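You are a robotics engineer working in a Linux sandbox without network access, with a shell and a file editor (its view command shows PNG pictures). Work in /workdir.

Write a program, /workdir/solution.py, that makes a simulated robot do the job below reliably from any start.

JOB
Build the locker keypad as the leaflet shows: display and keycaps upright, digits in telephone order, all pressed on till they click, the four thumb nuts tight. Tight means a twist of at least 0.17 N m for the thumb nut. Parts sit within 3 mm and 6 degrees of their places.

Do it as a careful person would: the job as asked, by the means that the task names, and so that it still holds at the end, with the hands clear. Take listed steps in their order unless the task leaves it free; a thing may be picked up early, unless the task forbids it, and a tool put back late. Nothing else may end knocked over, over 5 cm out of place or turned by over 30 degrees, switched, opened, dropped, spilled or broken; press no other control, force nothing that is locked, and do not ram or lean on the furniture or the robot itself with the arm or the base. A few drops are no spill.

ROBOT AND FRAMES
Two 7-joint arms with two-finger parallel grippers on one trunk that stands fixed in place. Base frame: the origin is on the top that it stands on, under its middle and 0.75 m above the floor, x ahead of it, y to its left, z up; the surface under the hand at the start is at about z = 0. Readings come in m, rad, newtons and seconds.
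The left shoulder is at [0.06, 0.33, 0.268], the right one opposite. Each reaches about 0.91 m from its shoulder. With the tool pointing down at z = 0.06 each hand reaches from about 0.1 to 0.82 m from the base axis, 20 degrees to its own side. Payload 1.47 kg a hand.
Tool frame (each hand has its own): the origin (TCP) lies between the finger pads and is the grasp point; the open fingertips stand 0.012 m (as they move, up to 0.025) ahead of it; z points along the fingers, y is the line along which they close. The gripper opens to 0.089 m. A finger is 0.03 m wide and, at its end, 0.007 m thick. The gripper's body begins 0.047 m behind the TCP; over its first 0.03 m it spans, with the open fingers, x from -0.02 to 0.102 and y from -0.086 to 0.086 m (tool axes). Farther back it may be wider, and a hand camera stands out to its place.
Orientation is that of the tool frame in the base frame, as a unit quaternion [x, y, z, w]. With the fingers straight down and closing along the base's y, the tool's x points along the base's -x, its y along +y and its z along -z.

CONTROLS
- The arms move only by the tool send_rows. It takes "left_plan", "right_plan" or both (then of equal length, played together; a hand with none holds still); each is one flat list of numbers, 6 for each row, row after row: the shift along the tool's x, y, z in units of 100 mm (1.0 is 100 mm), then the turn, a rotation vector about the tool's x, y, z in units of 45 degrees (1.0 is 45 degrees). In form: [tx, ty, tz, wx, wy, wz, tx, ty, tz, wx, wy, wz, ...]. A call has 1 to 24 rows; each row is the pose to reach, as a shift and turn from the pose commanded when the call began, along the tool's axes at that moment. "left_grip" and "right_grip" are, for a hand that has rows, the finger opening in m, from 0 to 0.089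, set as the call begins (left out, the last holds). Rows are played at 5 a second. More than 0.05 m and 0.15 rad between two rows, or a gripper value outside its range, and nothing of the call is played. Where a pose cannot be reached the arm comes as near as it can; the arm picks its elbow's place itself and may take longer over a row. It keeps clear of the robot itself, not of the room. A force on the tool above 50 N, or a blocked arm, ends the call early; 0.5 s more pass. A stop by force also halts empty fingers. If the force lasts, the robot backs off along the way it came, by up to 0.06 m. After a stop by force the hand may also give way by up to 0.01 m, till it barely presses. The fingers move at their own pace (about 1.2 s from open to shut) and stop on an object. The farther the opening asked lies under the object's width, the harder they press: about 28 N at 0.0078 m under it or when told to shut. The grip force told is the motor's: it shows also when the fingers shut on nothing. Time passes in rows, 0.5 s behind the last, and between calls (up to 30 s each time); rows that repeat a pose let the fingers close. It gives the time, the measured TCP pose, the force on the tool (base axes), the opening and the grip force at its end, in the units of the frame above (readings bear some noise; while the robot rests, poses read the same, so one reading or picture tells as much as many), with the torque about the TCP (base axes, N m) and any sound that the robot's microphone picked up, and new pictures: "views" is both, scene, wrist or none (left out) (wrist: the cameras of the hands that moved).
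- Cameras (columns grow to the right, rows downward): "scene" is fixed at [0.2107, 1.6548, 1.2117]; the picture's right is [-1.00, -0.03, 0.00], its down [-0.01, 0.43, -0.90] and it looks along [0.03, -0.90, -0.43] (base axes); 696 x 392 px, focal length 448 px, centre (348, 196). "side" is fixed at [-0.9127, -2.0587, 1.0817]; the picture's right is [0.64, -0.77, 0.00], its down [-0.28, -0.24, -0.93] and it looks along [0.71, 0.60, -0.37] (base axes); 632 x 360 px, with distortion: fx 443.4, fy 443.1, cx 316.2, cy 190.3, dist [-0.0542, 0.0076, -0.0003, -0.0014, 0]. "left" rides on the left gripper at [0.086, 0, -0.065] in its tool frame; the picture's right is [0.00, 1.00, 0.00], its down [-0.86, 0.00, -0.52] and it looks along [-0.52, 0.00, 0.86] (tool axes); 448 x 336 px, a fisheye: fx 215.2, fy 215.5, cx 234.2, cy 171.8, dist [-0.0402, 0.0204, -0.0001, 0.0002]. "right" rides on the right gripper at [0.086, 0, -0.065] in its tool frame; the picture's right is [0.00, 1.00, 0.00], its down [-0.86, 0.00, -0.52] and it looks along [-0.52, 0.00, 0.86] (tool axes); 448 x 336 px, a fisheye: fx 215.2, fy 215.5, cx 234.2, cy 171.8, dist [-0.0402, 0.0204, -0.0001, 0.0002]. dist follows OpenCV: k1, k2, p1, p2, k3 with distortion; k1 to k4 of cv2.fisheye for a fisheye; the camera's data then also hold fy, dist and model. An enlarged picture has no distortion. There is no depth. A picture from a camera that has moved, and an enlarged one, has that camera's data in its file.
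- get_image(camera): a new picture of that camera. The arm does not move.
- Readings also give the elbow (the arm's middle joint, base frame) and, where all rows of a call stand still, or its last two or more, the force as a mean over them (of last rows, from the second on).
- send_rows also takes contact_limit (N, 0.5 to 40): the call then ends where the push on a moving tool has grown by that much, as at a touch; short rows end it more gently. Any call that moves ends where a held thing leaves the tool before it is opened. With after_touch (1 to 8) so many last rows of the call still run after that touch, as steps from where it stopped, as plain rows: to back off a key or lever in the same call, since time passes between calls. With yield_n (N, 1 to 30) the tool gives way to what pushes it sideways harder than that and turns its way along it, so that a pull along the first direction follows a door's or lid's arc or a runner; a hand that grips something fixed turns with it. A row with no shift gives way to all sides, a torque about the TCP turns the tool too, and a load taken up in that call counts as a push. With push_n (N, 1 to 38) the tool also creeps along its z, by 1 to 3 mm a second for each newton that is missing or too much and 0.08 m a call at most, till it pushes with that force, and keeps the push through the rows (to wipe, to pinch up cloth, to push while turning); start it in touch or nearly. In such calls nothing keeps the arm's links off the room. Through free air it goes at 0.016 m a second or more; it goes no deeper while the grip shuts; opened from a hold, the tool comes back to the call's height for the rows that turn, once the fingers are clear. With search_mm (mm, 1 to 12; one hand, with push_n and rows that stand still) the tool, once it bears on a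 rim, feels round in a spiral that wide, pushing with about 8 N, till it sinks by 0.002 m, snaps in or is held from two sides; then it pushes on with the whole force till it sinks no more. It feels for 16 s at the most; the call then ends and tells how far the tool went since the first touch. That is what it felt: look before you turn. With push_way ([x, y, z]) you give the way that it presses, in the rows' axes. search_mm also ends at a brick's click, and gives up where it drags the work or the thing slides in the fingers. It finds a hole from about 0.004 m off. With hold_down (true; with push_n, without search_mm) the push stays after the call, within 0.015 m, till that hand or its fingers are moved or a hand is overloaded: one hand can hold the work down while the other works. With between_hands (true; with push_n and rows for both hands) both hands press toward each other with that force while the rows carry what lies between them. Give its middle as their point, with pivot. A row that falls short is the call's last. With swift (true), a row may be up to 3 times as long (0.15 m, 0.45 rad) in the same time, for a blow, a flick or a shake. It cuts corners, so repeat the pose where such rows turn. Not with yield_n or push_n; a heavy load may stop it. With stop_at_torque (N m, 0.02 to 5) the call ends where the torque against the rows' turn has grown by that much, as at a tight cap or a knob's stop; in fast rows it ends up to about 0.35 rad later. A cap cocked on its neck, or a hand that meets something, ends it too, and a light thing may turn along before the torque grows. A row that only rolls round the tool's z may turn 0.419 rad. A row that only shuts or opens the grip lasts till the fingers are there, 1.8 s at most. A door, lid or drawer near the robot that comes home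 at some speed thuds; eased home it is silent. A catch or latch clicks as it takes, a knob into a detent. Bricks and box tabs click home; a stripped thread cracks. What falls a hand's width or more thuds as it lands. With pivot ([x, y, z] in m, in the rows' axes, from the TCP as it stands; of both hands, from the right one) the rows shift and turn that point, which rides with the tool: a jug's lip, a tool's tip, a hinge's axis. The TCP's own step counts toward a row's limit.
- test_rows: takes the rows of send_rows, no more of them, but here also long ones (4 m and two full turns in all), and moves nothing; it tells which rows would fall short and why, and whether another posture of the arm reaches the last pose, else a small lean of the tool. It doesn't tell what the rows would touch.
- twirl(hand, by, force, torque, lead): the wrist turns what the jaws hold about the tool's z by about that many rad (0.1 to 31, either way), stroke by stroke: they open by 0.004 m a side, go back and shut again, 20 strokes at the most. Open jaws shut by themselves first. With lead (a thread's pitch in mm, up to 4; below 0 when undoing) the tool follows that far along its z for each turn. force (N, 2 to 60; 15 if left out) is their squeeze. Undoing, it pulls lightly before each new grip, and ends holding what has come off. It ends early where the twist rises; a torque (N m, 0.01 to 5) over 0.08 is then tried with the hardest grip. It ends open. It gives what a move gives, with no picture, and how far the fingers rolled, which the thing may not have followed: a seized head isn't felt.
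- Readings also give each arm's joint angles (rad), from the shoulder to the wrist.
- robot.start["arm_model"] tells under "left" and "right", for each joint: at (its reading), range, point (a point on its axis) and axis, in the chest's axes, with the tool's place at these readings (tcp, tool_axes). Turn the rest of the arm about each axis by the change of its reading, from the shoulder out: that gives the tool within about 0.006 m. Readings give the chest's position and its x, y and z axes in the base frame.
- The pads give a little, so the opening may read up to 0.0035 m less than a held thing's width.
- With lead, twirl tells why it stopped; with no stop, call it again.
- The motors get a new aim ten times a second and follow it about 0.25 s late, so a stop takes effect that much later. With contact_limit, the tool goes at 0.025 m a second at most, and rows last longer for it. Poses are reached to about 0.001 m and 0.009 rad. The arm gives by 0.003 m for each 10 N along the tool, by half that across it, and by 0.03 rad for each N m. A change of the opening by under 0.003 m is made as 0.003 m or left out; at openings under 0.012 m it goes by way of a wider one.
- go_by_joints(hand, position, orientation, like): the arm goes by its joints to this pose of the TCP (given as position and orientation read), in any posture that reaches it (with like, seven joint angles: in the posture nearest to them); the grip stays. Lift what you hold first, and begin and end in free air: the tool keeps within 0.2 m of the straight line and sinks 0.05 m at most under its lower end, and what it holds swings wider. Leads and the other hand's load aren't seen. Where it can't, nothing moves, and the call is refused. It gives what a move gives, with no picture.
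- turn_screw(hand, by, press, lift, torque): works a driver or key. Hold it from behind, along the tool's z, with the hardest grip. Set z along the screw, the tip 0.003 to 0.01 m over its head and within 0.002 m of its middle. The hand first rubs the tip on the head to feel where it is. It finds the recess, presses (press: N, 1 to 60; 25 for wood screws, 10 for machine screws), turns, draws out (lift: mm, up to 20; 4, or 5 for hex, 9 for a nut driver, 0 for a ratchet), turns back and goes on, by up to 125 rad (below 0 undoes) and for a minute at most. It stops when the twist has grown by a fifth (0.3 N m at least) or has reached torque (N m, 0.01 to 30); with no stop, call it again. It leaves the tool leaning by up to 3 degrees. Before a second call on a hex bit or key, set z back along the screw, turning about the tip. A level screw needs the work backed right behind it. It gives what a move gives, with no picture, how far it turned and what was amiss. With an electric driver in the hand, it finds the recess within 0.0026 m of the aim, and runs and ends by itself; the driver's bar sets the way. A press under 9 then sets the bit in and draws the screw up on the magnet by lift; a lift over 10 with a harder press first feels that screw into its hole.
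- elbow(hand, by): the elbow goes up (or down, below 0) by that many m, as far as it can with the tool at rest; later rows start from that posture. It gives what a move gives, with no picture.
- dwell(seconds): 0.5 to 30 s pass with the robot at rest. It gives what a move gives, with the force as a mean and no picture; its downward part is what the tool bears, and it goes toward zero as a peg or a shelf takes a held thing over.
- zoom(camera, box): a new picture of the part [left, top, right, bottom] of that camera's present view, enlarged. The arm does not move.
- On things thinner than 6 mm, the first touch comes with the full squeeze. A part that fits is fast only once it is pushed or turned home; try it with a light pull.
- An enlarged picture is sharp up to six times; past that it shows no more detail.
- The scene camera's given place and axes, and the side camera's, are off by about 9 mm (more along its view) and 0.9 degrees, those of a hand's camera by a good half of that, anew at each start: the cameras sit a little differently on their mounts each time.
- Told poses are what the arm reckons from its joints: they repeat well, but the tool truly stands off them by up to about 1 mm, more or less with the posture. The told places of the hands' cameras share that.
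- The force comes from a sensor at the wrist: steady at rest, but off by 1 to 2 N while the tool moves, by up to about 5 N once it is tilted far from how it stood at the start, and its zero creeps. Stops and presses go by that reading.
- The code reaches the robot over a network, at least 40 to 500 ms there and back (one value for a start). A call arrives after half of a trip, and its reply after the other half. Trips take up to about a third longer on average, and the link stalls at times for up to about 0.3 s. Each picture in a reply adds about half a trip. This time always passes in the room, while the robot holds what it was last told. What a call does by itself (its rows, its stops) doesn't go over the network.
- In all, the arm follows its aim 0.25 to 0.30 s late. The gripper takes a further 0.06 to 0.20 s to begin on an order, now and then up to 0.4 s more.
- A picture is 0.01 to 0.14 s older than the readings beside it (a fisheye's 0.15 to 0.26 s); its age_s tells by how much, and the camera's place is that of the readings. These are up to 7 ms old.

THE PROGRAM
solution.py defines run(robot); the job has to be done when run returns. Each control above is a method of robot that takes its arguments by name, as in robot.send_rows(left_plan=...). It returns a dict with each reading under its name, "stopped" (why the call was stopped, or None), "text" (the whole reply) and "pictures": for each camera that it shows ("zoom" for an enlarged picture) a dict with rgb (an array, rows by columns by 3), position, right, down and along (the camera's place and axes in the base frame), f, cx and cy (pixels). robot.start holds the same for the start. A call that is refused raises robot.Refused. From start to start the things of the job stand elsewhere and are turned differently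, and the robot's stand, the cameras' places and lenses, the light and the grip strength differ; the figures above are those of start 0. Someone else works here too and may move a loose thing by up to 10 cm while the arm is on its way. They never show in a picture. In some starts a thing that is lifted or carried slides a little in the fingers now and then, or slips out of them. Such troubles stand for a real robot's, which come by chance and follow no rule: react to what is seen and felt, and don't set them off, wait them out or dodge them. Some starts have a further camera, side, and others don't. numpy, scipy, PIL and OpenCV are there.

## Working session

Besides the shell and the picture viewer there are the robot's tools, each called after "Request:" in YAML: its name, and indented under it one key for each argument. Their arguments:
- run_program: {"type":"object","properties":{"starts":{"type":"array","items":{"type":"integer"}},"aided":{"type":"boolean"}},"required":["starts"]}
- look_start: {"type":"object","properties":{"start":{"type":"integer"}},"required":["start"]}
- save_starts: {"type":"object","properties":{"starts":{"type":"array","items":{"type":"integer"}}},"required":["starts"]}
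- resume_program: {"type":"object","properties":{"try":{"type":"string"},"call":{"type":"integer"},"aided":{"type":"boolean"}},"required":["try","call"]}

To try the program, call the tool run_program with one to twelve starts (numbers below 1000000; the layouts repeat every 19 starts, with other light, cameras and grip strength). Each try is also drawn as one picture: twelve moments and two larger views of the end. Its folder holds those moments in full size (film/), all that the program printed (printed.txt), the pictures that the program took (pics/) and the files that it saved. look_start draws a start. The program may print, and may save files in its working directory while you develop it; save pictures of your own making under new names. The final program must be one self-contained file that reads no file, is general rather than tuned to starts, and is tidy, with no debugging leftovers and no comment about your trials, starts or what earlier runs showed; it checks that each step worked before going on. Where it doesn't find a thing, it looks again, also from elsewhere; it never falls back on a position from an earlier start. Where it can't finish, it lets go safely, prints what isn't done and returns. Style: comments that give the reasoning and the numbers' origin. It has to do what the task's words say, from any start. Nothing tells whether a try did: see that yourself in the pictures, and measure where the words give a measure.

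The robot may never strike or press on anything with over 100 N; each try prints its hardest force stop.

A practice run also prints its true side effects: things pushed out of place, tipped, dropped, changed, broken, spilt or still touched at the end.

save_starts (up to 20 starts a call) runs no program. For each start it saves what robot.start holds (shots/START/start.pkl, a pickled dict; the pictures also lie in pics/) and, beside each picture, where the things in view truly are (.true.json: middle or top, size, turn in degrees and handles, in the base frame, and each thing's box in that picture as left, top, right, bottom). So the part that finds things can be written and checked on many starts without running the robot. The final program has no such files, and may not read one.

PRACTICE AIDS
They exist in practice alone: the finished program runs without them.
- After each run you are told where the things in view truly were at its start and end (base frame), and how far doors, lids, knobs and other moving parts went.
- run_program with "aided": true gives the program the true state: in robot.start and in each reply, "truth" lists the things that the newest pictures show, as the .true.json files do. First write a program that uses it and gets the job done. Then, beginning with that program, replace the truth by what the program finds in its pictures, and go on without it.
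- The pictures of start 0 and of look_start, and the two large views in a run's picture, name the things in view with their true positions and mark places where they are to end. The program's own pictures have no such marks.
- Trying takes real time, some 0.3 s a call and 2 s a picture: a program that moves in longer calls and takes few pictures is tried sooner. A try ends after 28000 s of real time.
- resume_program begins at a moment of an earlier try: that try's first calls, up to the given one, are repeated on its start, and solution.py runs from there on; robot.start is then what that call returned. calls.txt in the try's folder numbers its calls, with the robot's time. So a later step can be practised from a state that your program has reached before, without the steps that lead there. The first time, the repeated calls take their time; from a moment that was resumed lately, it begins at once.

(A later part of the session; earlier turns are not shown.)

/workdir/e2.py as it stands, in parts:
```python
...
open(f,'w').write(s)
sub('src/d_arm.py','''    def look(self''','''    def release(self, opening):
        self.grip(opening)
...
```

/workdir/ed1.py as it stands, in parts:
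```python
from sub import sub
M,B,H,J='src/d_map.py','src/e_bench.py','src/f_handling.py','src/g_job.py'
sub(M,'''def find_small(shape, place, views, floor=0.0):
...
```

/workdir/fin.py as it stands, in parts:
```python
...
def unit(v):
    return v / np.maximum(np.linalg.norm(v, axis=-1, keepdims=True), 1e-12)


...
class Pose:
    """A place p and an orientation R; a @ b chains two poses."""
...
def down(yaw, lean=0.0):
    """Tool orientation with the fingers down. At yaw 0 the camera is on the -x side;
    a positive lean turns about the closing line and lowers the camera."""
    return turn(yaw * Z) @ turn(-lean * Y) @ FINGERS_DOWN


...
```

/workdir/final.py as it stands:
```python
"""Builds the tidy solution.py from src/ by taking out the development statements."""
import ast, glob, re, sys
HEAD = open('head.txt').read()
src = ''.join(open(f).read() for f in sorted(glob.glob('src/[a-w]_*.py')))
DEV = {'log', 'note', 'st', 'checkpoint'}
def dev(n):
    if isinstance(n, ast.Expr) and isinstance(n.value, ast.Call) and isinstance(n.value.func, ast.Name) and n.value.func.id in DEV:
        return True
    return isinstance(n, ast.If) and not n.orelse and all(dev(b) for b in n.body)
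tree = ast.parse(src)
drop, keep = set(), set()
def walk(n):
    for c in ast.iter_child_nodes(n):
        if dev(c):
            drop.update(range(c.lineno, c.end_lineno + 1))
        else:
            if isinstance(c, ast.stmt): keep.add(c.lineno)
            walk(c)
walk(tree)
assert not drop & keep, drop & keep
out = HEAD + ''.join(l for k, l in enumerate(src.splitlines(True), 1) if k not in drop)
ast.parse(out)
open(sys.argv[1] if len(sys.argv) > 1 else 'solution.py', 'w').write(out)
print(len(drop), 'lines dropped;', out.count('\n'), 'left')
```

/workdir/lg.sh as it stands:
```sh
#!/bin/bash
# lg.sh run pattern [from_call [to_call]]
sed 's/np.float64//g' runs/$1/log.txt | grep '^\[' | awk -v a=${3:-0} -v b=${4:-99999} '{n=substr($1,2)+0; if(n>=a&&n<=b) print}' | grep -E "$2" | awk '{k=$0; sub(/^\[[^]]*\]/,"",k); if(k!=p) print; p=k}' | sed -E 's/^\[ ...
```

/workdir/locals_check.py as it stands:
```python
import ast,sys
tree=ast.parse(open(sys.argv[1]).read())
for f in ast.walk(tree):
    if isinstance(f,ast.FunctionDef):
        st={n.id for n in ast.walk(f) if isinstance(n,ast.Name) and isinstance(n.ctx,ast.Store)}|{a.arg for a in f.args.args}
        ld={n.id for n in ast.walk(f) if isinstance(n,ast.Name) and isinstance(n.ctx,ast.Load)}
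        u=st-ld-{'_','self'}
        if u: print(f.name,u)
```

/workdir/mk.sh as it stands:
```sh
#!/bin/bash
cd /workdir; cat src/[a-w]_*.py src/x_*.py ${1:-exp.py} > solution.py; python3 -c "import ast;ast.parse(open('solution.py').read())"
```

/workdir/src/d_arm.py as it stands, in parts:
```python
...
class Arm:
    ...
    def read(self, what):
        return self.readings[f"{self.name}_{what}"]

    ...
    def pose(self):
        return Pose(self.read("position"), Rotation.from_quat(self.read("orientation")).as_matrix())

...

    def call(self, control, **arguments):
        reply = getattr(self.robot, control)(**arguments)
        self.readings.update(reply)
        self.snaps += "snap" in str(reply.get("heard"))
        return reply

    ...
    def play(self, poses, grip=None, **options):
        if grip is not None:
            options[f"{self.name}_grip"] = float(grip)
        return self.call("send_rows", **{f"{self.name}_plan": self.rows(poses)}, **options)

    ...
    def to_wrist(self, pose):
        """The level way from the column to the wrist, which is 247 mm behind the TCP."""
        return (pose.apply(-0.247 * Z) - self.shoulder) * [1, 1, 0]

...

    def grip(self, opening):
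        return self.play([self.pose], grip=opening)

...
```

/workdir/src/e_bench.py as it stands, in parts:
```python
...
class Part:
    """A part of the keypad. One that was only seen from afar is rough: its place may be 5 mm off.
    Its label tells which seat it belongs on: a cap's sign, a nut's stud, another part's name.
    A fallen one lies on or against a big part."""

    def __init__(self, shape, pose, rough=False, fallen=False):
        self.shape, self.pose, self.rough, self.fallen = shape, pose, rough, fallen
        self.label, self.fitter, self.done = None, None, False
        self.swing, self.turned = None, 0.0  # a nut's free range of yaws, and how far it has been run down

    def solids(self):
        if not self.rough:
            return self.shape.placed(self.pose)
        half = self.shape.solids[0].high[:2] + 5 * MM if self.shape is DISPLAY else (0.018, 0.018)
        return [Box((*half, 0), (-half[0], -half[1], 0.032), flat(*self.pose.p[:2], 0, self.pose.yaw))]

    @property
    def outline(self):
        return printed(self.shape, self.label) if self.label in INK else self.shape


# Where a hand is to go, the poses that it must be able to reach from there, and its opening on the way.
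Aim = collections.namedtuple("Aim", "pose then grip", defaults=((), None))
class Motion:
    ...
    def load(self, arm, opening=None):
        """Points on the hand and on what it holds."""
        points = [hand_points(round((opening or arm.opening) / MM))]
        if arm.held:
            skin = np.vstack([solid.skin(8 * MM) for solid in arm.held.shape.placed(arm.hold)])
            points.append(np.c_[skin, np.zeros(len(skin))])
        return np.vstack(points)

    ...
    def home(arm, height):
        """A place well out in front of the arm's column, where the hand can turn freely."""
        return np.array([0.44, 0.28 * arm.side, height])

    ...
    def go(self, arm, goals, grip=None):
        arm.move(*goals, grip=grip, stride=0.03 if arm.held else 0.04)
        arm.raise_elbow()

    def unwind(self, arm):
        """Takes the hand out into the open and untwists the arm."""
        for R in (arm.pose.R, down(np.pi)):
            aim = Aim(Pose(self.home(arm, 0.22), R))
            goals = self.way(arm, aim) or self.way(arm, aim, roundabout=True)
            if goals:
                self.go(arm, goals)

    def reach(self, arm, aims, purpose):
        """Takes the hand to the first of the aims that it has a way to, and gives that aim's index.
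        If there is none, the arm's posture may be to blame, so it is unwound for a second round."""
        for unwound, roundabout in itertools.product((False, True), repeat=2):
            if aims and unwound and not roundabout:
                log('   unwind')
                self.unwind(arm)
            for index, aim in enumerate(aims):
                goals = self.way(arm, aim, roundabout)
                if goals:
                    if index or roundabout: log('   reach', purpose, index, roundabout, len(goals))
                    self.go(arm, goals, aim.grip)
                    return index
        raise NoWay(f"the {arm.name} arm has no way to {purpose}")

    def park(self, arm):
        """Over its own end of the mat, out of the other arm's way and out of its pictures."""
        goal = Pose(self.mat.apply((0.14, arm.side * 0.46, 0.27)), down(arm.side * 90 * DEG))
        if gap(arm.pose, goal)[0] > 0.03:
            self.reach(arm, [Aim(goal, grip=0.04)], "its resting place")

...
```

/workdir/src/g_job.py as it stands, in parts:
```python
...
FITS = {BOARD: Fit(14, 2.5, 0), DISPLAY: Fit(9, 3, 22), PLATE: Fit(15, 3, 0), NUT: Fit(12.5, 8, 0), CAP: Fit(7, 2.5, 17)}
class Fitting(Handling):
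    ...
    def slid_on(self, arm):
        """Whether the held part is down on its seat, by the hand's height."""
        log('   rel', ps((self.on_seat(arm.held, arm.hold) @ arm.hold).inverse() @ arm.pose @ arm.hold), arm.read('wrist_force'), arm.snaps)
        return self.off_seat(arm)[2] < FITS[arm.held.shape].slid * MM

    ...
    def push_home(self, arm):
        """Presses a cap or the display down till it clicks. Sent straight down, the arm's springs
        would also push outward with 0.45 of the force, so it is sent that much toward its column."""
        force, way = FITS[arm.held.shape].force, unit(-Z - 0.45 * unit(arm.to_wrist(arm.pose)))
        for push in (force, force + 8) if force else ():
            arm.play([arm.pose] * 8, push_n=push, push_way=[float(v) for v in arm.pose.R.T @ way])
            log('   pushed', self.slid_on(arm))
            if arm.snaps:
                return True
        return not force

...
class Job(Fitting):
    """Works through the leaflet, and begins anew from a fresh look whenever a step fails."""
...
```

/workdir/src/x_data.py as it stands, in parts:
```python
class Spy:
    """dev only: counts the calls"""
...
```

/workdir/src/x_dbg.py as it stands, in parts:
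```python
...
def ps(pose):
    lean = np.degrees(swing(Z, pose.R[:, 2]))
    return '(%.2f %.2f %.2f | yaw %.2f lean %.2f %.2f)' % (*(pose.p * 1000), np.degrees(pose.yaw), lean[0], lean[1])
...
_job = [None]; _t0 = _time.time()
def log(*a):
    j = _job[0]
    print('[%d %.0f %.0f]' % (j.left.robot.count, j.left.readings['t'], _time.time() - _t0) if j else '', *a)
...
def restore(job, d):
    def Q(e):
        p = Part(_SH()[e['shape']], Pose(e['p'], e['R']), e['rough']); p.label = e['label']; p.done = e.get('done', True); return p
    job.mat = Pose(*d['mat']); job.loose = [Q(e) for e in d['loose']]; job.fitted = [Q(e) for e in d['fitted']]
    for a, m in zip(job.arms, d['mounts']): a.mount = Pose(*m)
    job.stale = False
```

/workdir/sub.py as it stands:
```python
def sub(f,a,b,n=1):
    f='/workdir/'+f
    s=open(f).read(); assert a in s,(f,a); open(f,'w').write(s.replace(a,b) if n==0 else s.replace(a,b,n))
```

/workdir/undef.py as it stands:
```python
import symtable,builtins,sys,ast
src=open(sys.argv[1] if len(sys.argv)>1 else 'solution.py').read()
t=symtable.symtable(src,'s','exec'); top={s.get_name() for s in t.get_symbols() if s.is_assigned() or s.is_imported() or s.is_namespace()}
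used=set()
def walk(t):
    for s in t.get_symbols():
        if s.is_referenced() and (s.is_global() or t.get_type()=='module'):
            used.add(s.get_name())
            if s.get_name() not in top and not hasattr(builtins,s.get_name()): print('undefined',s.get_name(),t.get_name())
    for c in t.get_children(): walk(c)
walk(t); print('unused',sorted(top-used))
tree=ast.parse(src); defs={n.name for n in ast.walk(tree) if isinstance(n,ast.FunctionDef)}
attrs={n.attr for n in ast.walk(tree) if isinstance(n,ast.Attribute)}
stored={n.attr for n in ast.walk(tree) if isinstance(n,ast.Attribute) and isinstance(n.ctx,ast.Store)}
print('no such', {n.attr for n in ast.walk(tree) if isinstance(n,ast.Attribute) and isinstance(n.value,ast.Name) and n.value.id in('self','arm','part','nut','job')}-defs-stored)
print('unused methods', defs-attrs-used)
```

```bash
cd /workdir; cat sub.py; python3 - <<'E'
from sub import sub
sub('src/g_job.py','''        """Presses a cap or the display down till it clicks. Sent straight down, the arm's springs
        would also push outward with 0.45 of the force, so it is sent that much toward its column."""
        force, way = FITS[arm.held.shape].force, unit(-Z - 0.45 * unit(arm.to_wrist(arm.pose)))
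        for push in (force, force + 8) if force else ():
            arm.play([arm.pose] * 8, push_n=push, push_way=[float(v) for v in arm.pose.R.T @ way])
            log('   pushed', self.slid_on(arm))
''','''        """Presses a cap or the display down till it clicks. Sent straight down, the arm's springs
        would also push outward with 0.45 of the force, so it is sent that much toward its column.
        The push is eased off again, or the next move would begin with a jerk of some 5 mm aside."""
        force, way = FITS[arm.held.shape].force, unit(-Z - 0.45 * unit(arm.to_wrist(arm.pose)))
        for push in (force, force + 8) if force else ():
            for newtons, rows in ((push, 8), (2, 4)):
                arm.play([arm.pose] * rows, push_n=newtons, push_way=[float(v) for v in arm.pose.R.T @ way])
            log('   pushed', self.slid_on(arm))
''')
sub('src/e_bench.py','''        """Takes the hand out into the open and untwists the arm."""
        for R in (arm.pose.R, down(np.pi)):
            aim = Aim(Pose(self.home(arm, 0.22), R))
            goals = self.way(arm, aim) or self.way(arm, aim, roundabout=True)
            if goals:
                self.go(arm, goals)
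''','''        """Takes the hand out into the open and untwists the arm. A flipped wrist can only be
        righted by the joints, in a swing of up to 0.2 m, which is made above the leaflet's top."""
        place = (0.36, 0.28 * arm.side, 0.36) if arm.flipped else self.home(arm, 0.22)
        for R in (arm.pose.R, down(np.pi)):
            aim = Aim(Pose(place, R))
            goals = self.way(arm, aim) or self.way(arm, aim, roundabout=True)
            if goals:
                self.go(arm, goals)
            if arm.flipped and arm.pose.p[2] > 0.2:
                log('   FLIPPED', arm.read("joint angles"), ps(arm.pose))
                arm.right_wrist(Pose(place, down(np.pi)))
                log('   righted', arm.read("joint angles"), ps(arm.pose))
''')
sub('src/e_bench.py','''        for unwound, roundabout in itertools.product((False, True), repeat=2):
            if aims and unwound and not roundabout:''','''        for unwound, roundabout in itertools.product((False, True)[arm.flipped:], (False, True)):
            if aims and unwound and not roundabout:''')
sub('src/d_arm.py','''    def call(self, control, **arguments):''','''    @property
    def flipped(self):
        """Whether the wrist has gone over to its mirror posture, as it can in a strong lean."""
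        return abs(self.read("joint angles")[4]) > 2

    def call(self, control, **arguments):''')
sub('src/d_arm.py','''    def grip(self, opening):''','''    def right_wrist(self, goal):
        """Goes to the goal in the posture that the arm began in, with the last joint in its middle."""
        self.call("go_by_joints", hand=self.name, position=goal.p.tolist(), orientation=Rotation.from_matrix(goal.R).as_quat().tolist(),
                  like=[*self.robot.start[f"{self.name}_joint angles"][:6], 0])

    def grip(self, opening):''')
E
./lg.sh 044_start106 '.' 540 600 | cut -c1-230 | head -70
```

```text
def sub(f,a,b,n=1):
    f='/workdir/'+f
    s=open(f).read(); assert a in s,(f,a); open(f,'w').write(s.replace(a,b) if n==0 else s.replace(a,b,n))
[548] turned 38.20507457497299
[549] CHECKPOINT 549 8 rss 220 cpu 148
[549] ===== keycap right (320.49 -303.97 16.00 | yaw 35.59 lean 0.00 0.00)
[550]    test: left hand would fall short: row 5, 6, 7 (row 5: joint 6, 7 at its end (1 is at the shoulder); short by 0.045 m and 0.105 rad; another p
[551]    test: left hand would fall short: row 7, 8, 9, 10 (row 7: joint 6, 7 at its end (1 is at the shoulder); short by 0.068 m and 0.14 rad; anothe
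[552]    test: left hand would fall short: row 7, 8, 9, 10, 11 (row 7: joint 6, 7 at its end (1 is at the shoulder); short by 0.043 m and 0.087 rad; a
[553]    test: left hand would fall short: row 9, 10, 11, 12, 13 (row 9: joint 6, 7 at its end (1 is at the shoulder); short by 0.05 m and 0.0 rad; an
[554]    test: left hand would fall short: row 8, 9, 10, 11, 12, 13 (row 8: joint 6, 7 at its end (1 is at the shoulder); short by 0.024 m and 0.0 rad
[555]    test: left hand would fall short: row 8, 9, 10, 11, 12, 13 (row 8: joint 6, 7 at its end (1 is at the shoulder); short by 0.001 m and 0.244 r
[556]    test: left hand would fall short: row 11, 12, 13, 14, 15, 16 (row 11: joint 6, 7 at its end (1 is at the shoulder); short by 0.001 m and 0.24
[556]    unwind
[559]    elbow
[562]    test: left hand would fall short: row 2, 3, 4 (row 2: joint 6, 7 at its end (1 is at the shoulder); short by 0.005 m and 0.017 rad; another p
[563]    test: left hand would fall short: row 3, 4, 5, 6 (row 3: joint 6, 7 at its end (1 is at the shoulder); short by 0.015 m and 0.087 rad; anothe
[564]    test: left hand would fall short: row 4, 5, 6, 7, 8 (row 4: joint 6, 7 at its end (1 is at the shoulder); short by 0.012 m and 0.07 rad; anot
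[565]    test: left hand would fall short: row 5, 6, 7, 8, 9 (row 5: joint 6, 7 at its end (1 is at the shoulder); short by 0.003 m and 0.14 rad; anot
[566]    test: left hand would fall short: row 4, 5, 6, 7, 8, 9 (row 4: joint 6, 7 at its end (1 is at the shoulder); short by 0.001 m and 0.262 rad; 
[567]    test: left hand would fall short: row 5, 6, 7, 8, 9, 10 (row 5: joint 6, 7 at its end (1 is at the shoulder); short by 0.001 m and 0.262 rad;
[568]    test: left hand would fall short: row 8, 9, 10, 11, 12, 13 (row 8: joint 6, 7 at its end (1 is at the shoulder); short by 0.001 m and 0.262 r
[568] TROUBLE the left arm has no way to its resting place 
[569]    test: left hand would fall short: row 2, 3, 4 (row 2: joint 6, 7 at its end (1 is at the shoulder); short by 0.005 m and 0.017 rad; another p
[570]    test: left hand would fall short: row 3, 4, 5, 6 (row 3: joint 6, 7 at its end (1 is at the shoulder); short by 0.015 m and 0.087 rad; anothe
[571]    test: left hand would fall short: row 4, 5, 6, 7, 8 (row 4: joint 6, 7 at its end (1 is at the shoulder); short by 0.012 m and 0.07 rad; anot
[572]    test: left hand would fall short: row 5, 6, 7, 8, 9 (row 5: joint 6, 7 at its end (1 is at the shoulder); short by 0.003 m and 0.14 rad; anot
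[573]    test: left hand would fall short: row 4, 5, 6, 7, 8, 9 (row 4: joint 6, 7 at its end (1 is at the shoulder); short by 0.001 m and 0.262 rad; 
[574]    test: left hand would fall short: row 5, 6, 7, 8, 9, 10 (row 5: joint 6, 7 at its end (1 is at the shoulder); short by 0.001 m and 0.262 rad;
[575]    test: left hand would fall short: row 8, 9, 10, 11, 12, 13 (row 8: joint 6, 7 at its end (1 is at the shoulder); short by 0.001 m and 0.262 r
[575]    unwind
[580]    test: left hand would fall short: row 2, 3, 4 (row 2: joint 6, 7 at its end (1 is at the shoulder); short by 0.005 m and 0.035 rad; another p
[581]    test: left hand would fall short: row 3, 4, 5, 6 (row 3: joint 6, 7 at its end (1 is at the shoulder); short by 0.015 m and 0.087 rad; anothe
[582]    test: left hand would fall short: row 4, 5, 6, 7, 8 (row 4: joint 6, 7 at its end (1 is at the shoulder); short by 0.012 m and 0.07 rad; anot
[583]    test: left hand would fall short: row 5, 6, 7, 8, 9 (row 5: joint 6, 7 at its end (1 is at the shoulder); short by 0.002 m and 0.14 rad; anot
[584]    test: left hand would fall short: row 4, 5, 6, 7, 8, 9 (row 4: joint 6, 7 at its end (1 is at the shoulder); short by 0.001 m and 0.262 rad; 
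[585]    test: left hand would fall short: row 5, 6, 7, 8, 9, 10 (row 5: joint 6, 7 at its end (1 is at the shoulder); short by 0.001 m and 0.262 rad;
[586]    test: left hand would fall short: row 8, 9, 10, 11, 12, 13 (row 8: joint 6, 7 at its end (1 is at the shoulder); short by 0.001 m and 0.262 r
[586] TROUBLE the left arm has no way to its resting place 
[587]    test: left hand would fall short: row 2, 3, 4 (row 2: joint 6, 7 at its end (1 is at the shoulder); short by 0.005 m and 0.035 rad; another p
[588]    test: left hand would fall short: row 3, 4, 5, 6 (row 3: joint 6, 7 at its end (1 is at the shoulder); short by 0.015 m and 0.087 rad; anothe
[589]    test: left hand would fall short: row 4, 5, 6, 7, 8 (row 4: joint 6, 7 at its end (1 is at the shoulder); short by 0.012 m and 0.07 rad; anot
[590]    test: left hand would fall short: row 5, 6, 7, 8, 9 (row 5: joint 6, 7 at its end (1 is at the shoulder); short by 0.002 m and 0.14 rad; anot
[591]    test: left hand would fall short: row 4, 5, 6, 7, 8, 9 (row 4: joint 6, 7 at its end (1 is at the shoulder); short by 0.001 m and 0.262 rad; 
[592]    test: left hand would fall short: row 5, 6, 7, 8, 9, 10 (row 5: joint 6, 7 at its end (1 is at the shoulder); short by 0.001 m and 0.262 rad;
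[593]    test: left hand would fall short: row 8, 9, 10, 11, 12, 13 (row 8: joint 6, 7 at its end (1 is at the shoulder); short by 0.001 m and 0.262 r
[593]    unwind
[598]    test: left hand would fall short: row 2, 3, 4 (row 2: joint 6, 7 at its end (1 is at the shoulder); short by 0.005 m and 0.035 rad; another p
[599]    test: left hand would fall short: row 3, 4, 5, 6 (row 3: joint 6, 7 at its end (1 is at the shoulder); short by 0.015 m and 0.087 rad; anothe
[600]    test: left hand would fall short: row 4, 5, 6, 7, 8 (row 4: joint 6, 7 at its end (1 is at the shoulder); short by 0.012 m and 0.07 rad; anot
```

```bash
cd /workdir; python3 - <<'E'
from sub import sub
sub('src/e_bench.py','''righted by the joints, in a swing of up to 0.2 m, which is made above the leaflet's top."""
        place = (0.36, 0.28 * arm.side, 0.36) if arm.flipped else self.home(arm, 0.22)
''','''righted by the joints, in a swing of up to 0.2 m, so that is done farther from the wall."""
        place = self.home(arm, 0.22) + np.array([-0.1, 0, 0.03]) * arm.flipped
''')
sub('src/d_arm.py','''        self.call("go_by_joints", hand=self.name, position=goal.p.tolist(), orientation=Rotation.from_matrix(goal.R).as_quat().tolist(),
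                  like=[*self.robot.start[f"{self.name}_joint angles"][:6], 0])
''','''        with contextlib.suppress(self.robot.Refused):
            self.call("go_by_joints", hand=self.name, like=[*self.robot.start[f"{self.name}_joint angles"][:6], 0],
                      position=goal.p.tolist(), orientation=Rotation.from_matrix(goal.R).as_quat().tolist())
''')
E
cat > expk.py <<'E'


def run(robot):
    d = _pickle.load(open('/workdir/runs/044_start106/ck549.pkl', 'rb')); robot = Spy(robot)
    robot.start['arm_model'] = d['model']; robot.start['pictures'] = dict(zip(('left', 'right'), d['lens']))
    job = _job[0] = Job(robot); restore(job, d)
    arm = job.left
    print(arm.read('joint angles'), ps(arm.pose))
    robot.start['left_joint angles'] = [0.97,-0.39,-0.32,2.15,-0.12,1.36,-2.45]
    job.park(arm)
    print(arm.read('joint angles'), ps(arm.pose))
    if arm.flipped:
        for place in ((0.34, 0.28, 0.25), (0.34, 0.28, 0.35), (0.44, 0.28, 0.25)):
            try:
                r = robot.go_by_joints(hand='left', position=list(place), orientation=[0, 1, 0, 0], like=[0.97,-0.39,-0.32,2.15,-0.12,1.36,0]); print(r['text'][:400])
            except robot.Refused as e: print('refused', e)
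E
./mk.sh expk.py
```

```text
(no output)
```

Request:
resume_program:
  try: "044_start106"
  call: 561

```text
start 106: the program ran to its end; ended at 1066 s after 8 calls; force stops 0; side effects: none; picture: runs/049_start106/film.png
truly, at the start (base frame, m): grey keypad housing middle [0.37, 0.08, 0.032], turned -90.0 degrees; green circuit board middle [0.36, -0.11, 0.025], turned -90.0 degrees; front plate middle [0.37, 0.315, 0.035], turned -90.0 degrees; display middle [0.521, 0.477, 0.021], turned 21.0 degrees; thumb nut middle [0.157, 0.525, 0.008], turned 94.0 degrees; thumb nut middle [0.21, 0.431, 0.02], turned -153.0 degrees; thumb nut middle [0.296, 0.546, 0.008], turned 144.0 degrees; thumb nut middle [0.325, 0.449, 0.02], turned 116.0 degrees; one keycap middle [0.557, -0.281, 0.02], turned 25.0 degrees; two keycap middle [0.184, -0.208, 0.015], turned -137.0 degrees; three keycap middle [0.509, -0.173, 0.02], turned -177.0 degrees; four keycap middle [0.205, -0.274, 0.02], turned -157.0 degrees; five keycap middle [0.5, -0.365, 0.02], turned -172.0 degrees; six keycap middle [0.257, -0.326, 0.02], turned -80.0 degrees; seven keycap middle [0.321, -0.305, 0.02], turned -144.0 degrees; eight keycap middle [0.403, -0.39, 0.008], turned 117.0 degrees
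truly, at the end (base frame, m): grey keypad housing middle [0.37, 0.08, 0.032], turned -90.0 degrees; green circuit board middle [0.362, 0.081, 0.037], turned -90.0 degrees; front plate middle [0.363, 0.08, 0.053], turned -90.0 degrees; display middle [0.456, 0.08, 0.035], turned -91.0 degrees; thumb nut middle [0.225, 0.015, 0.048], turned -169.0 degrees; thumb nut middle [0.225, 0.147, 0.048], turned 172.0 degrees; thumb nut middle [0.499, 0.014, 0.048], turned -96.0 degrees; thumb nut middle [0.499, 0.146, 0.048], turned 21.0 degrees; one keycap middle [0.557, -0.281, 0.02], turned 25.0 degrees; two keycap middle [0.184, -0.208, 0.015], turned -137.0 degrees; three keycap middle [0.509, -0.173, 0.02], turned -177.0 degrees; four keycap middle [0.205, -0.274, 0.02], turned -157.0 degrees; five keycap middle [0.5, -0.365, 0.02], turned -172.0 degrees; six keycap middle [0.257, -0.326, 0.02], turned -80.0 degrees; seven keycap middle [0.321, -0.305, 0.02], turned -144.0 degrees; eight keycap middle [0.403, -0.39, 0.008], turned 117.0 degrees
[-0.791, 0.452, 1.225, 1.812, 2.688, -1.204, -2.566] (440.50 279.80 219.70 | yaw 0.00 lean 179.89 0.18)
[0 1052 1]    unwind
[2 1053 2]    FLIPPED [-1.492, 0.468, 2.028, 2.145, 2.702, -1.246, -2.409] (339.40 280.40 251.00 | yaw 0.00 lean 179.89 0.18)
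[3 1059 7]    righted [0.628, -0.723, -0.361, 2.553, -0.244, 1.288, 0.421] (339.80 279.70 249.50 | yaw -90.00 lean 127.16 -127.16)
[8 1064 11]    elbow
[-0.279, -0.463, -0.304, 2.307, -0.136, 1.278, -2.086] (340.70 539.30 281.80 | yaw -143.13 lean 80.56 160.56)
```

```bash
cd /workdir; python3 final.py; python3 undef.py; python3 locals_check.py solution.py; wc solution.py; cat head.txt; cat src/a_base.py | sed -n 1,150p; cat src/d_map.py
```

```text
42 lines dropped; 2001 left
unused ['UNDERLINE', 'run']
no such set()
unused methods {'match', 'reads_right', '__matmul__', 'to_go', 'run', 'matches', 'merit'}
  2001  14241 108105 solution.py
"""Builds the locker keypad in the leaflet's order: board, display, plate, four thumb nuts, twelve keycaps.

The hands' cameras look the table over and are calibrated on the big parts. Every part is then
found by laying a model of its edges on enlarged pictures, and caps and display are told apart,
and turned upright, by their prints. A part is measured again in the fingers, lowered onto its
seat by feel, and pressed till it clicks or run down till it is tight. Whenever a check fails,
the hands are emptied, the table is looked over anew and the step is tried again. At the end
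every print is read once more on its seat.

Lengths are in m and angles in rad unless said otherwise; poses are in the robot's base frame.
"""

import collections
import contextlib
import functools
import itertools

import cv2
import numpy as np
from scipy import ndimage
from scipy.spatial.transform import Rotation

MM = 1e-3
DEG = np.pi / 180
X, Y, Z = np.eye(3)


class Trouble(Exception):
    """A step has failed in a way that calls for a new look and a new attempt."""


class NoWay(Trouble):
    """An arm has no free way to its aim."""


# ---------------------------------------------------------------- geometry

def unit(v):
    return v / np.maximum(np.linalg.norm(v, axis=-1, keepdims=True), 1e-12)


def turn(rotvec):
    return Rotation.from_rotvec(np.asarray(rotvec, float)).as_matrix()


def rotvec(matrix):
    return Rotation.from_matrix(matrix).as_rotvec()


def wrap(angle):
    return (angle + np.pi) % (2 * np.pi) - np.pi


def swing(a, b):
    """The shortest turn that takes the unit vector a to b, as a rotation vector."""
    axis = np.cross(a, b)
    return unit(axis) * np.arctan2(np.linalg.norm(axis), a @ b)


class Pose:
    """A place p and an orientation R; a @ b chains two poses."""

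    def __init__(self, p=(0, 0, 0), R=np.eye(3)):
        self.p, self.R = np.array(p, float), np.array(R, float)

    def __matmul__(self, other):
        return Pose(self.apply(other.p), self.R @ other.R)

    def apply(self, points):
        return np.asarray(points, float) @ self.R.T + self.p

    def inverse(self):
        return Pose(-self.R.T @ self.p, self.R.T)

    def shifted(self, by):
        return Pose(self.p + by, self.R)

    @property
    def yaw(self):
        return np.arctan2(self.R[1, 0] - self.R[0, 1], self.R[0, 0] + self.R[1, 1])

    @property
    def tilt(self):
        return np.arccos(np.clip(self.R[2, 2], -1, 1))


def flat(x, y, z, yaw=0.0):
    return Pose((x, y, z), turn(yaw * Z))


def gap(a, b):
    """Distance and angle between two poses."""
    return np.linalg.norm(a.p - b.p), np.linalg.norm(rotvec(a.R.T @ b.R))


FINGERS_DOWN = np.diag([-1.0, 1.0, -1.0])


def down(yaw, lean=0.0):
    """Tool orientation with the fingers down. At yaw 0 the camera is on the -x side;
    a positive lean turns about the closing line and lowers the camera."""
    return turn(yaw * Z) @ turn(-lean * Y) @ FINGERS_DOWN


def lean_and_yaw(R):
    """Splits a tool orientation into a turn off the vertical and a yaw as in down()."""
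    lean = swing(-Z, R[:, 2])
    return lean, Pose(R=turn(-lean) @ R @ FINGERS_DOWN).yaw


class Box:
    """A solid block, given by two opposite corners in the frame of a pose."""

    def __init__(self, low, high, pose=Pose()):
        self.low, self.high, self.pose = np.minimum(low, high), np.maximum(low, high), pose

    def moved(self, pose):
        return Box(self.low, self.high, pose @ self.pose)

    def corners(self):
        return self.pose.apply(list(itertools.product(*zip(self.low, self.high))))

    def bounds(self):
        return self.corners.min(0), self.corners.max(0)

    def distance(self, points):
        """How far the points are from the block; negative inside."""
        q = (points - self.pose.p) @ self.pose.R
        d = np.maximum(self.low - q, q - self.high)
        return np.linalg.norm(np.maximum(d, 0), axis=-1) + np.minimum(d.max(-1), 0)

    def hides(self, points, eye, shrink):
        """Which points the block covers as seen from the eye (slab test)."""
        q = (points - self.pose.p) @ self.pose.R
        d = (eye - points) @ self.pose.R
        d = np.where(abs(d) < 1e-9, 1e-9, d)
        a, b = (self.low + shrink - q) / d, (self.high - shrink - q) / d
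        enter, leave = np.minimum(a, b).max(-1), np.maximum(a, b).min(-1)
        return (leave > np.maximum(enter, 0)) & (enter < 1)

    def skin(self, step):
        """Points on the block's surface, no more than step apart."""
        axes = [np.linspace(a, b, int(np.ceil((b - a) / step)) + 1) for a, b in zip(self.low, self.high)]
        q = np.stack(np.meshgrid(*axes), -1).reshape(-1, 3)
        return self.pose.apply(q[(np.isclose(q, self.low) | np.isclose(q, self.high)).any(1)])


def block(x, y, z):
    """A Box from three ranges in mm."""
    low, high = np.array([x, y, z], float).T * MM
    return Box(low, high)


def disc(radius, z):
    """Four blocks that together are nearly round (mm)."""
    return [block(radius * np.array([-0.92, 0.92]), radius * np.array([-0.39, 0.39]), z).moved(flat(0, 0, 0, k * np.pi / 4))
            for k in range(4)]


# ---------------------------------------------------------------- the table from above

CELL = 2 * MM


def grid(x, y):
    """Points CELL apart over two ranges, 2 mm above the origin's plane (about the parts' middles)."""
    return np.stack(np.meshgrid(np.arange(*x, CELL), np.arange(*y, CELL), 2 * MM, indexing="ij"), -1)[:, :, 0]


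def find_mat(views):
    """The mat's pose from its near and left edges, where warm wood gives way to the blue table.
    It lies square to the robot and is 12 mm thick."""
    points = grid((0.1, 0.6), (0.1, 0.85)) + 10 * MM * Z
    falls = []
    for axis, way in ((0, -1), (1, 1)):
        total, count = 0, 0
        for view in views:
            inner, outer = (view.project(points + s * way * 6 * MM * np.eye(3)[axis]) for s in (-1, 1))
            seen = view.inside(inner) & view.inside(outer)
            fall = view.sample(inner, view.tints)[..., 0] - view.sample(outer, view.tints)[..., 0]
            total, count = total + (seen * np.clip(fall, -0.6, 0.6)).sum(1 - axis), count + seen.sum(1 - axis)
        falls.append(ndimage.gaussian_filter1d(total / (count + 30), 2))
    if falls[1].max() < 0.2:
        raise Trouble("the mat was not found")
    guess = flat(points[falls[0].argmax(), 0, 0], points[0, falls[1].argmax(), 1] - 0.45, 0.012)
    # With a longer reach the fit would be drawn to the mat's shadow.
    return fit(MAT, guess, views, (2.5, 2, 1.5), ON_A_SURFACE)[0]


class Map:
    """What the views show on the mat and the table that is neither mat nor table."""

    def __init__(self, views, mat, solids):
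        self.points = mat.apply(grid((-0.12, 0.48), (-0.596, 0.596)))
        self.layers = []
        for view in views:
            eye, pixels = view.camera.p, view.project(self.points)
            seen = view.inside(pixels)
            points = self.points[seen]
            on_mat = np.zeros_like(seen)
            on_mat[seen] = hidden(points + (points - eye) * 0.014 / (eye[2] - 0.014), eye, MAT.placed(mat), 0)
            seen[seen] = ~hidden(points, eye, [*solids, *view.fingers], -3 * MM)
            tints = view.sample(pixels, view.tints)
            # The mat is the warmest large thing in a picture and the table the coolest.
            plain = np.where(on_mat[..., None], self.backdrop(tints, seen & on_mat, 85),
                             self.backdrop(tints, seen & ~on_mat, 30))
            warm, green, bright = np.moveaxis(tints - plain, -1, 0)
            odd = seen & ((abs(warm) > 0.13) | (abs(green) > 0.1) | (bright < -0.9) | (bright > 0.4))
            gold = (warm > np.where(on_mat, 0.5, 1.2)) & (green > 0.08)
            self.layers.append((seen, odd, gold & odd))
        self.seen = sum(layer[0].astype(int) for layer in self.layers)
        self.odd = sum(layer[1].astype(np.float32) for layer in self.layers) / np.maximum(self.seen, 1)

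    @staticmethod
    def backdrop(tints, region, percentile):
        """The region's own tints, smoothed over some 50 mm, with whatever lies on it left out."""
        if not region.any():
            return tints
        plain = np.percentile(tints[region], [percentile, 50, 50], axis=0).diagonal()
        for allowed in (0.15, 0.11, 0.09):
            weight = (region & (abs(tints - plain)[..., :2].max(-1) < allowed)).astype(np.float32)[..., None]
            sums = cv2.blur(cv2.blur(np.dstack([tints * weight, weight]), (21, 21)), (21, 21))
            plain = (sums[..., :3] + 0.02 * plain) / (sums[..., 3:] + 0.02)
        return plain

    def rectangles(self, length, width, count=3):
        """The poses (up to a half turn) where a rectangle is best filled, with a free rim."""
        odd = cv2.resize(self.odd.astype(np.float32), None, fx=0.5, fy=0.5, interpolation=cv2.INTER_AREA)
        along, across = np.meshgrid(*[np.arange(-48, 49) * 2 * CELL] * 2, indexing="ij")
        yaws, merits = np.arange(0, 180, 3) * DEG, []
        for yaw in yaws:
            out = np.maximum(abs(along * np.cos(yaw) + across * np.sin(yaw)) - length / 2,
                             abs(across * np.cos(yaw) - along * np.sin(yaw)) - width / 2)
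            inner, rim = (out < 0) & (out > -0.03), (out > 0) & (out < 0.016)
            merits.append(cv2.filter2D(odd, -1, inner / inner.sum() - rim / rim.sum(), borderType=cv2.BORDER_CONSTANT))
        merits, places, poses = np.array(merits), self.points[::2, ::2][:len(odd), :odd.shape[1]], []
        for _ in range(count):
            k, row, column = np.unravel_index(merits.argmax(), merits.shape)
            poses.append(flat(*places[row, column], yaws[k]))
            merits[:, np.linalg.norm(places - poses[-1].p, axis=-1) < 0.1] = -1
        return poses

    def blobs(self):
        """Places of small things with the shapes that they may have, the largest first."""
        found = []
        for seen, odd, gold in self.layers:
            # On the table, whose hue its screen has, the display shows only as a thin and broken frame.
            solid = ndimage.binary_erosion(ndimage.binary_fill_holes(ndimage.binary_dilation(odd)))
            solid = ndimage.binary_opening(solid, np.ones((4, 4))) & seen
            depth = ndimage.gaussian_filter(ndimage.distance_transform_edt(solid), 1.0) * CELL
            labels = ndimage.label(solid)[0]
            for row, column in np.argwhere((depth == ndimage.maximum_filter(depth, 11)) & (depth > 5.5 * MM)):
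                whole = labels == labels[row, column]
                near = whole & (np.linalg.norm(self.points - self.points[row, column], axis=-1) < 0.018)
                shapes = [NUT] if gold[near].mean() > 0.2 else [CAP, NUT]
                found.append((depth[row, column], self.points[near].mean(0), shapes))
                if whole.sum() * CELL ** 2 > 0.002:  # the display covers 0.0036 m2, a cap a third of that
                    found.append((1 + whole.sum(), self.points[whole].mean(0), [DISPLAY]))
        return [blob[1:] for blob in sorted(found, key=lambda blob: -blob[0])]


def find_big(shape, size, height, views, chart, last_seen=None):
    """The pose of the housing, board or plate, or None. It lies flat with its origin about this
    high, or, after a mishap, perhaps aslant on other things near where it was last seen."""
    level = ANYHOW * [1, 1, 1, 0.1, 0.1, 0.5]  # with some give for a camera that is not calibrated yet

    def match(guesses, freedom):
        near = [view for view in views if view.inside(view.project(guesses[0].p), -100)]
        return search(shape, guesses, near, (4 * MM, 2 * MM, MM), freedom) if near else (guesses[0], 0.0)

    def matches():
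        for spot in chart.rectangles(*size):
            ways = [flat(*spot.p[:2], height, spot.yaw + half_turn) for half_turn in (0, np.pi)]
            pose = match([guess for way in ways for guess in scattered(way, (0.01, 0.005, 0, 0, 0, 0.02), 30, way.R)], level)[0]
            # The rows of keys look alike, so the match is also slid along its length and turned round.
            slides = sorted(np.arange(-25, 26) * 4 * MM, key=abs)
            yield match([pose @ flat(x, 0, 0, half_turn) for x in slides for half_turn in (0, np.pi)], level)
        if last_seen:
            middle = flat(*last_seen.p[:2], min(last_seen.p[2], 0.038), last_seen.yaw)
            guesses = scattered(middle, (0.015, 0.025, 0.008, 0.12, 0.03, 0.08), 3000, middle.R)
            yield from (match(guesses[k:k + 100], ANYHOW) for k in range(0, len(guesses), 100))

    best, most = None, 0.48  # clutter meets under half of a model's edges by chance
    for pose, share in matches():
        log('find big', shape.name, ps(pose), round(share, 2))
        if share > most:
            best, most = fit(shape, pose, views, (3, 2, 1.5), level)[0], share
        if most > 0.74:  # the housing with the board in it shares two thirds of the plate's edges
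            break
    return best


@functools.cache
def ways_to_lie(shape):
    """Poses over the origin in which a small part may lie: flat, leaning on the mat's edge,
    on its side or upside down, on the table or on the mat."""
    period, tilts = {CAP: (90, (32, 90)), DISPLAY: (180, (20,)), NUT: (15, (40, 90, 140, 180))}[shape]
    turns = [turn(yaw * DEG * Z) for yaw in np.arange(0, period, period / 12)]
    for tilt, toward in itertools.product(tilts, range(0, 360, 40)):
        turns += [turn(toward * DEG * Z) @ turn(tilt * DEG * Y) @ turn(yaw * DEG * Z)
                  for yaw in range(0, period if tilt < 90 else 1, 30)]
    return [Pose((0, 0, floor + shape.depth(R)), R) for R in turns for floor in (0, 0.012)]


def match_small(shape, guesses, views):
    """The pose that the best guess leads to, and the shares of its edges met in the search and in the close fit."""
    near, met = search(shape, guesses, views, np.array([5, 3, 2, 1, 0.5]) * MM, 2 * ANYHOW)
    pose, found = fit(shape, near, views, (3, 2), ANYHOW * 0.5)
    return pose, met, found


def find_small(shape, place, views):
    """The pose of a small part that lies in the open about this place, and the share of its edges that were met."""
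    ways = ways_to_lie(shape) * (1 + 200 // len(ways_to_lie(shape)))
    shifts = np.random.default_rng(0).normal(size=(len(ways), 3)) * [4 * MM, 4 * MM, MM] + [*place[:2], 0]
    return match_small(shape, [way.shifted(shift) for way, shift in zip(ways, shifts)], views)[:2]


def find_fallen(shape, place, views, count=2000):
    """The same for one that lies anyhow among other things, with its middle about this place. Their
    edges are met by chance too, but seldom closely, so the two shares are multiplied."""
    tilt = 0.45 if shape is DISPLAY else 1.3  # the display is too wide to tumble far
    guesses = scattered(Pose(place), (4 * MM, 4 * MM, 6 * MM, tilt, tilt, 0), count)
    pose, met, found = match_small(shape, [guess @ flat(0, 0, 0, yaw) for yaw, guess in enumerate(guesses)], views)
    return pose, met * found


def calibrate(arm, shape, pose, height, views, others):
    """Finds how the camera truly sits on the hand from views of one part with the hand turned
    several ways: a shift of the camera makes the part seem to wander as the hand turns."""
    rows, places = [], []
    for view in views:
        guesses = scattered(pose, np.array([8 * MM, 8 * MM, 3 * MM, 0, 0, 0.01]), 60)
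        seen = search(shape, guesses, [view], np.array([4, 2, 1]) * MM, ANYHOW * [1, 1, 1, 0.01, 0.01, 0.2])[0]
        seen, share = fit(shape, seen, [view], (4, 2, 1.5), ANYHOW * [2, 2, 2, 0.1, 0.1, 0.2])
        if share > 0.55:
            rows.append(np.c_[np.eye(3)[:, :2], -view.camera.R])
            places.append(seen.p - height * Z)
    if len(rows) < 3:
        raise Trouble(f"the {arm.name} camera saw too little of the {shape.name}")
    x, y, *shift = np.linalg.lstsq(np.vstack(rows), np.concatenate(places), rcond=None)[0]
    arm.mount = arm.mount @ Pose(shift)
    return fit(shape, flat(x, y, height, pose.yaw), views + others, (6, 4, 3, 2, 1.5),
               ON_A_SURFACE * [1, 1, 0.1, 0.1, 0.1, 1], calibrate=arm)
```

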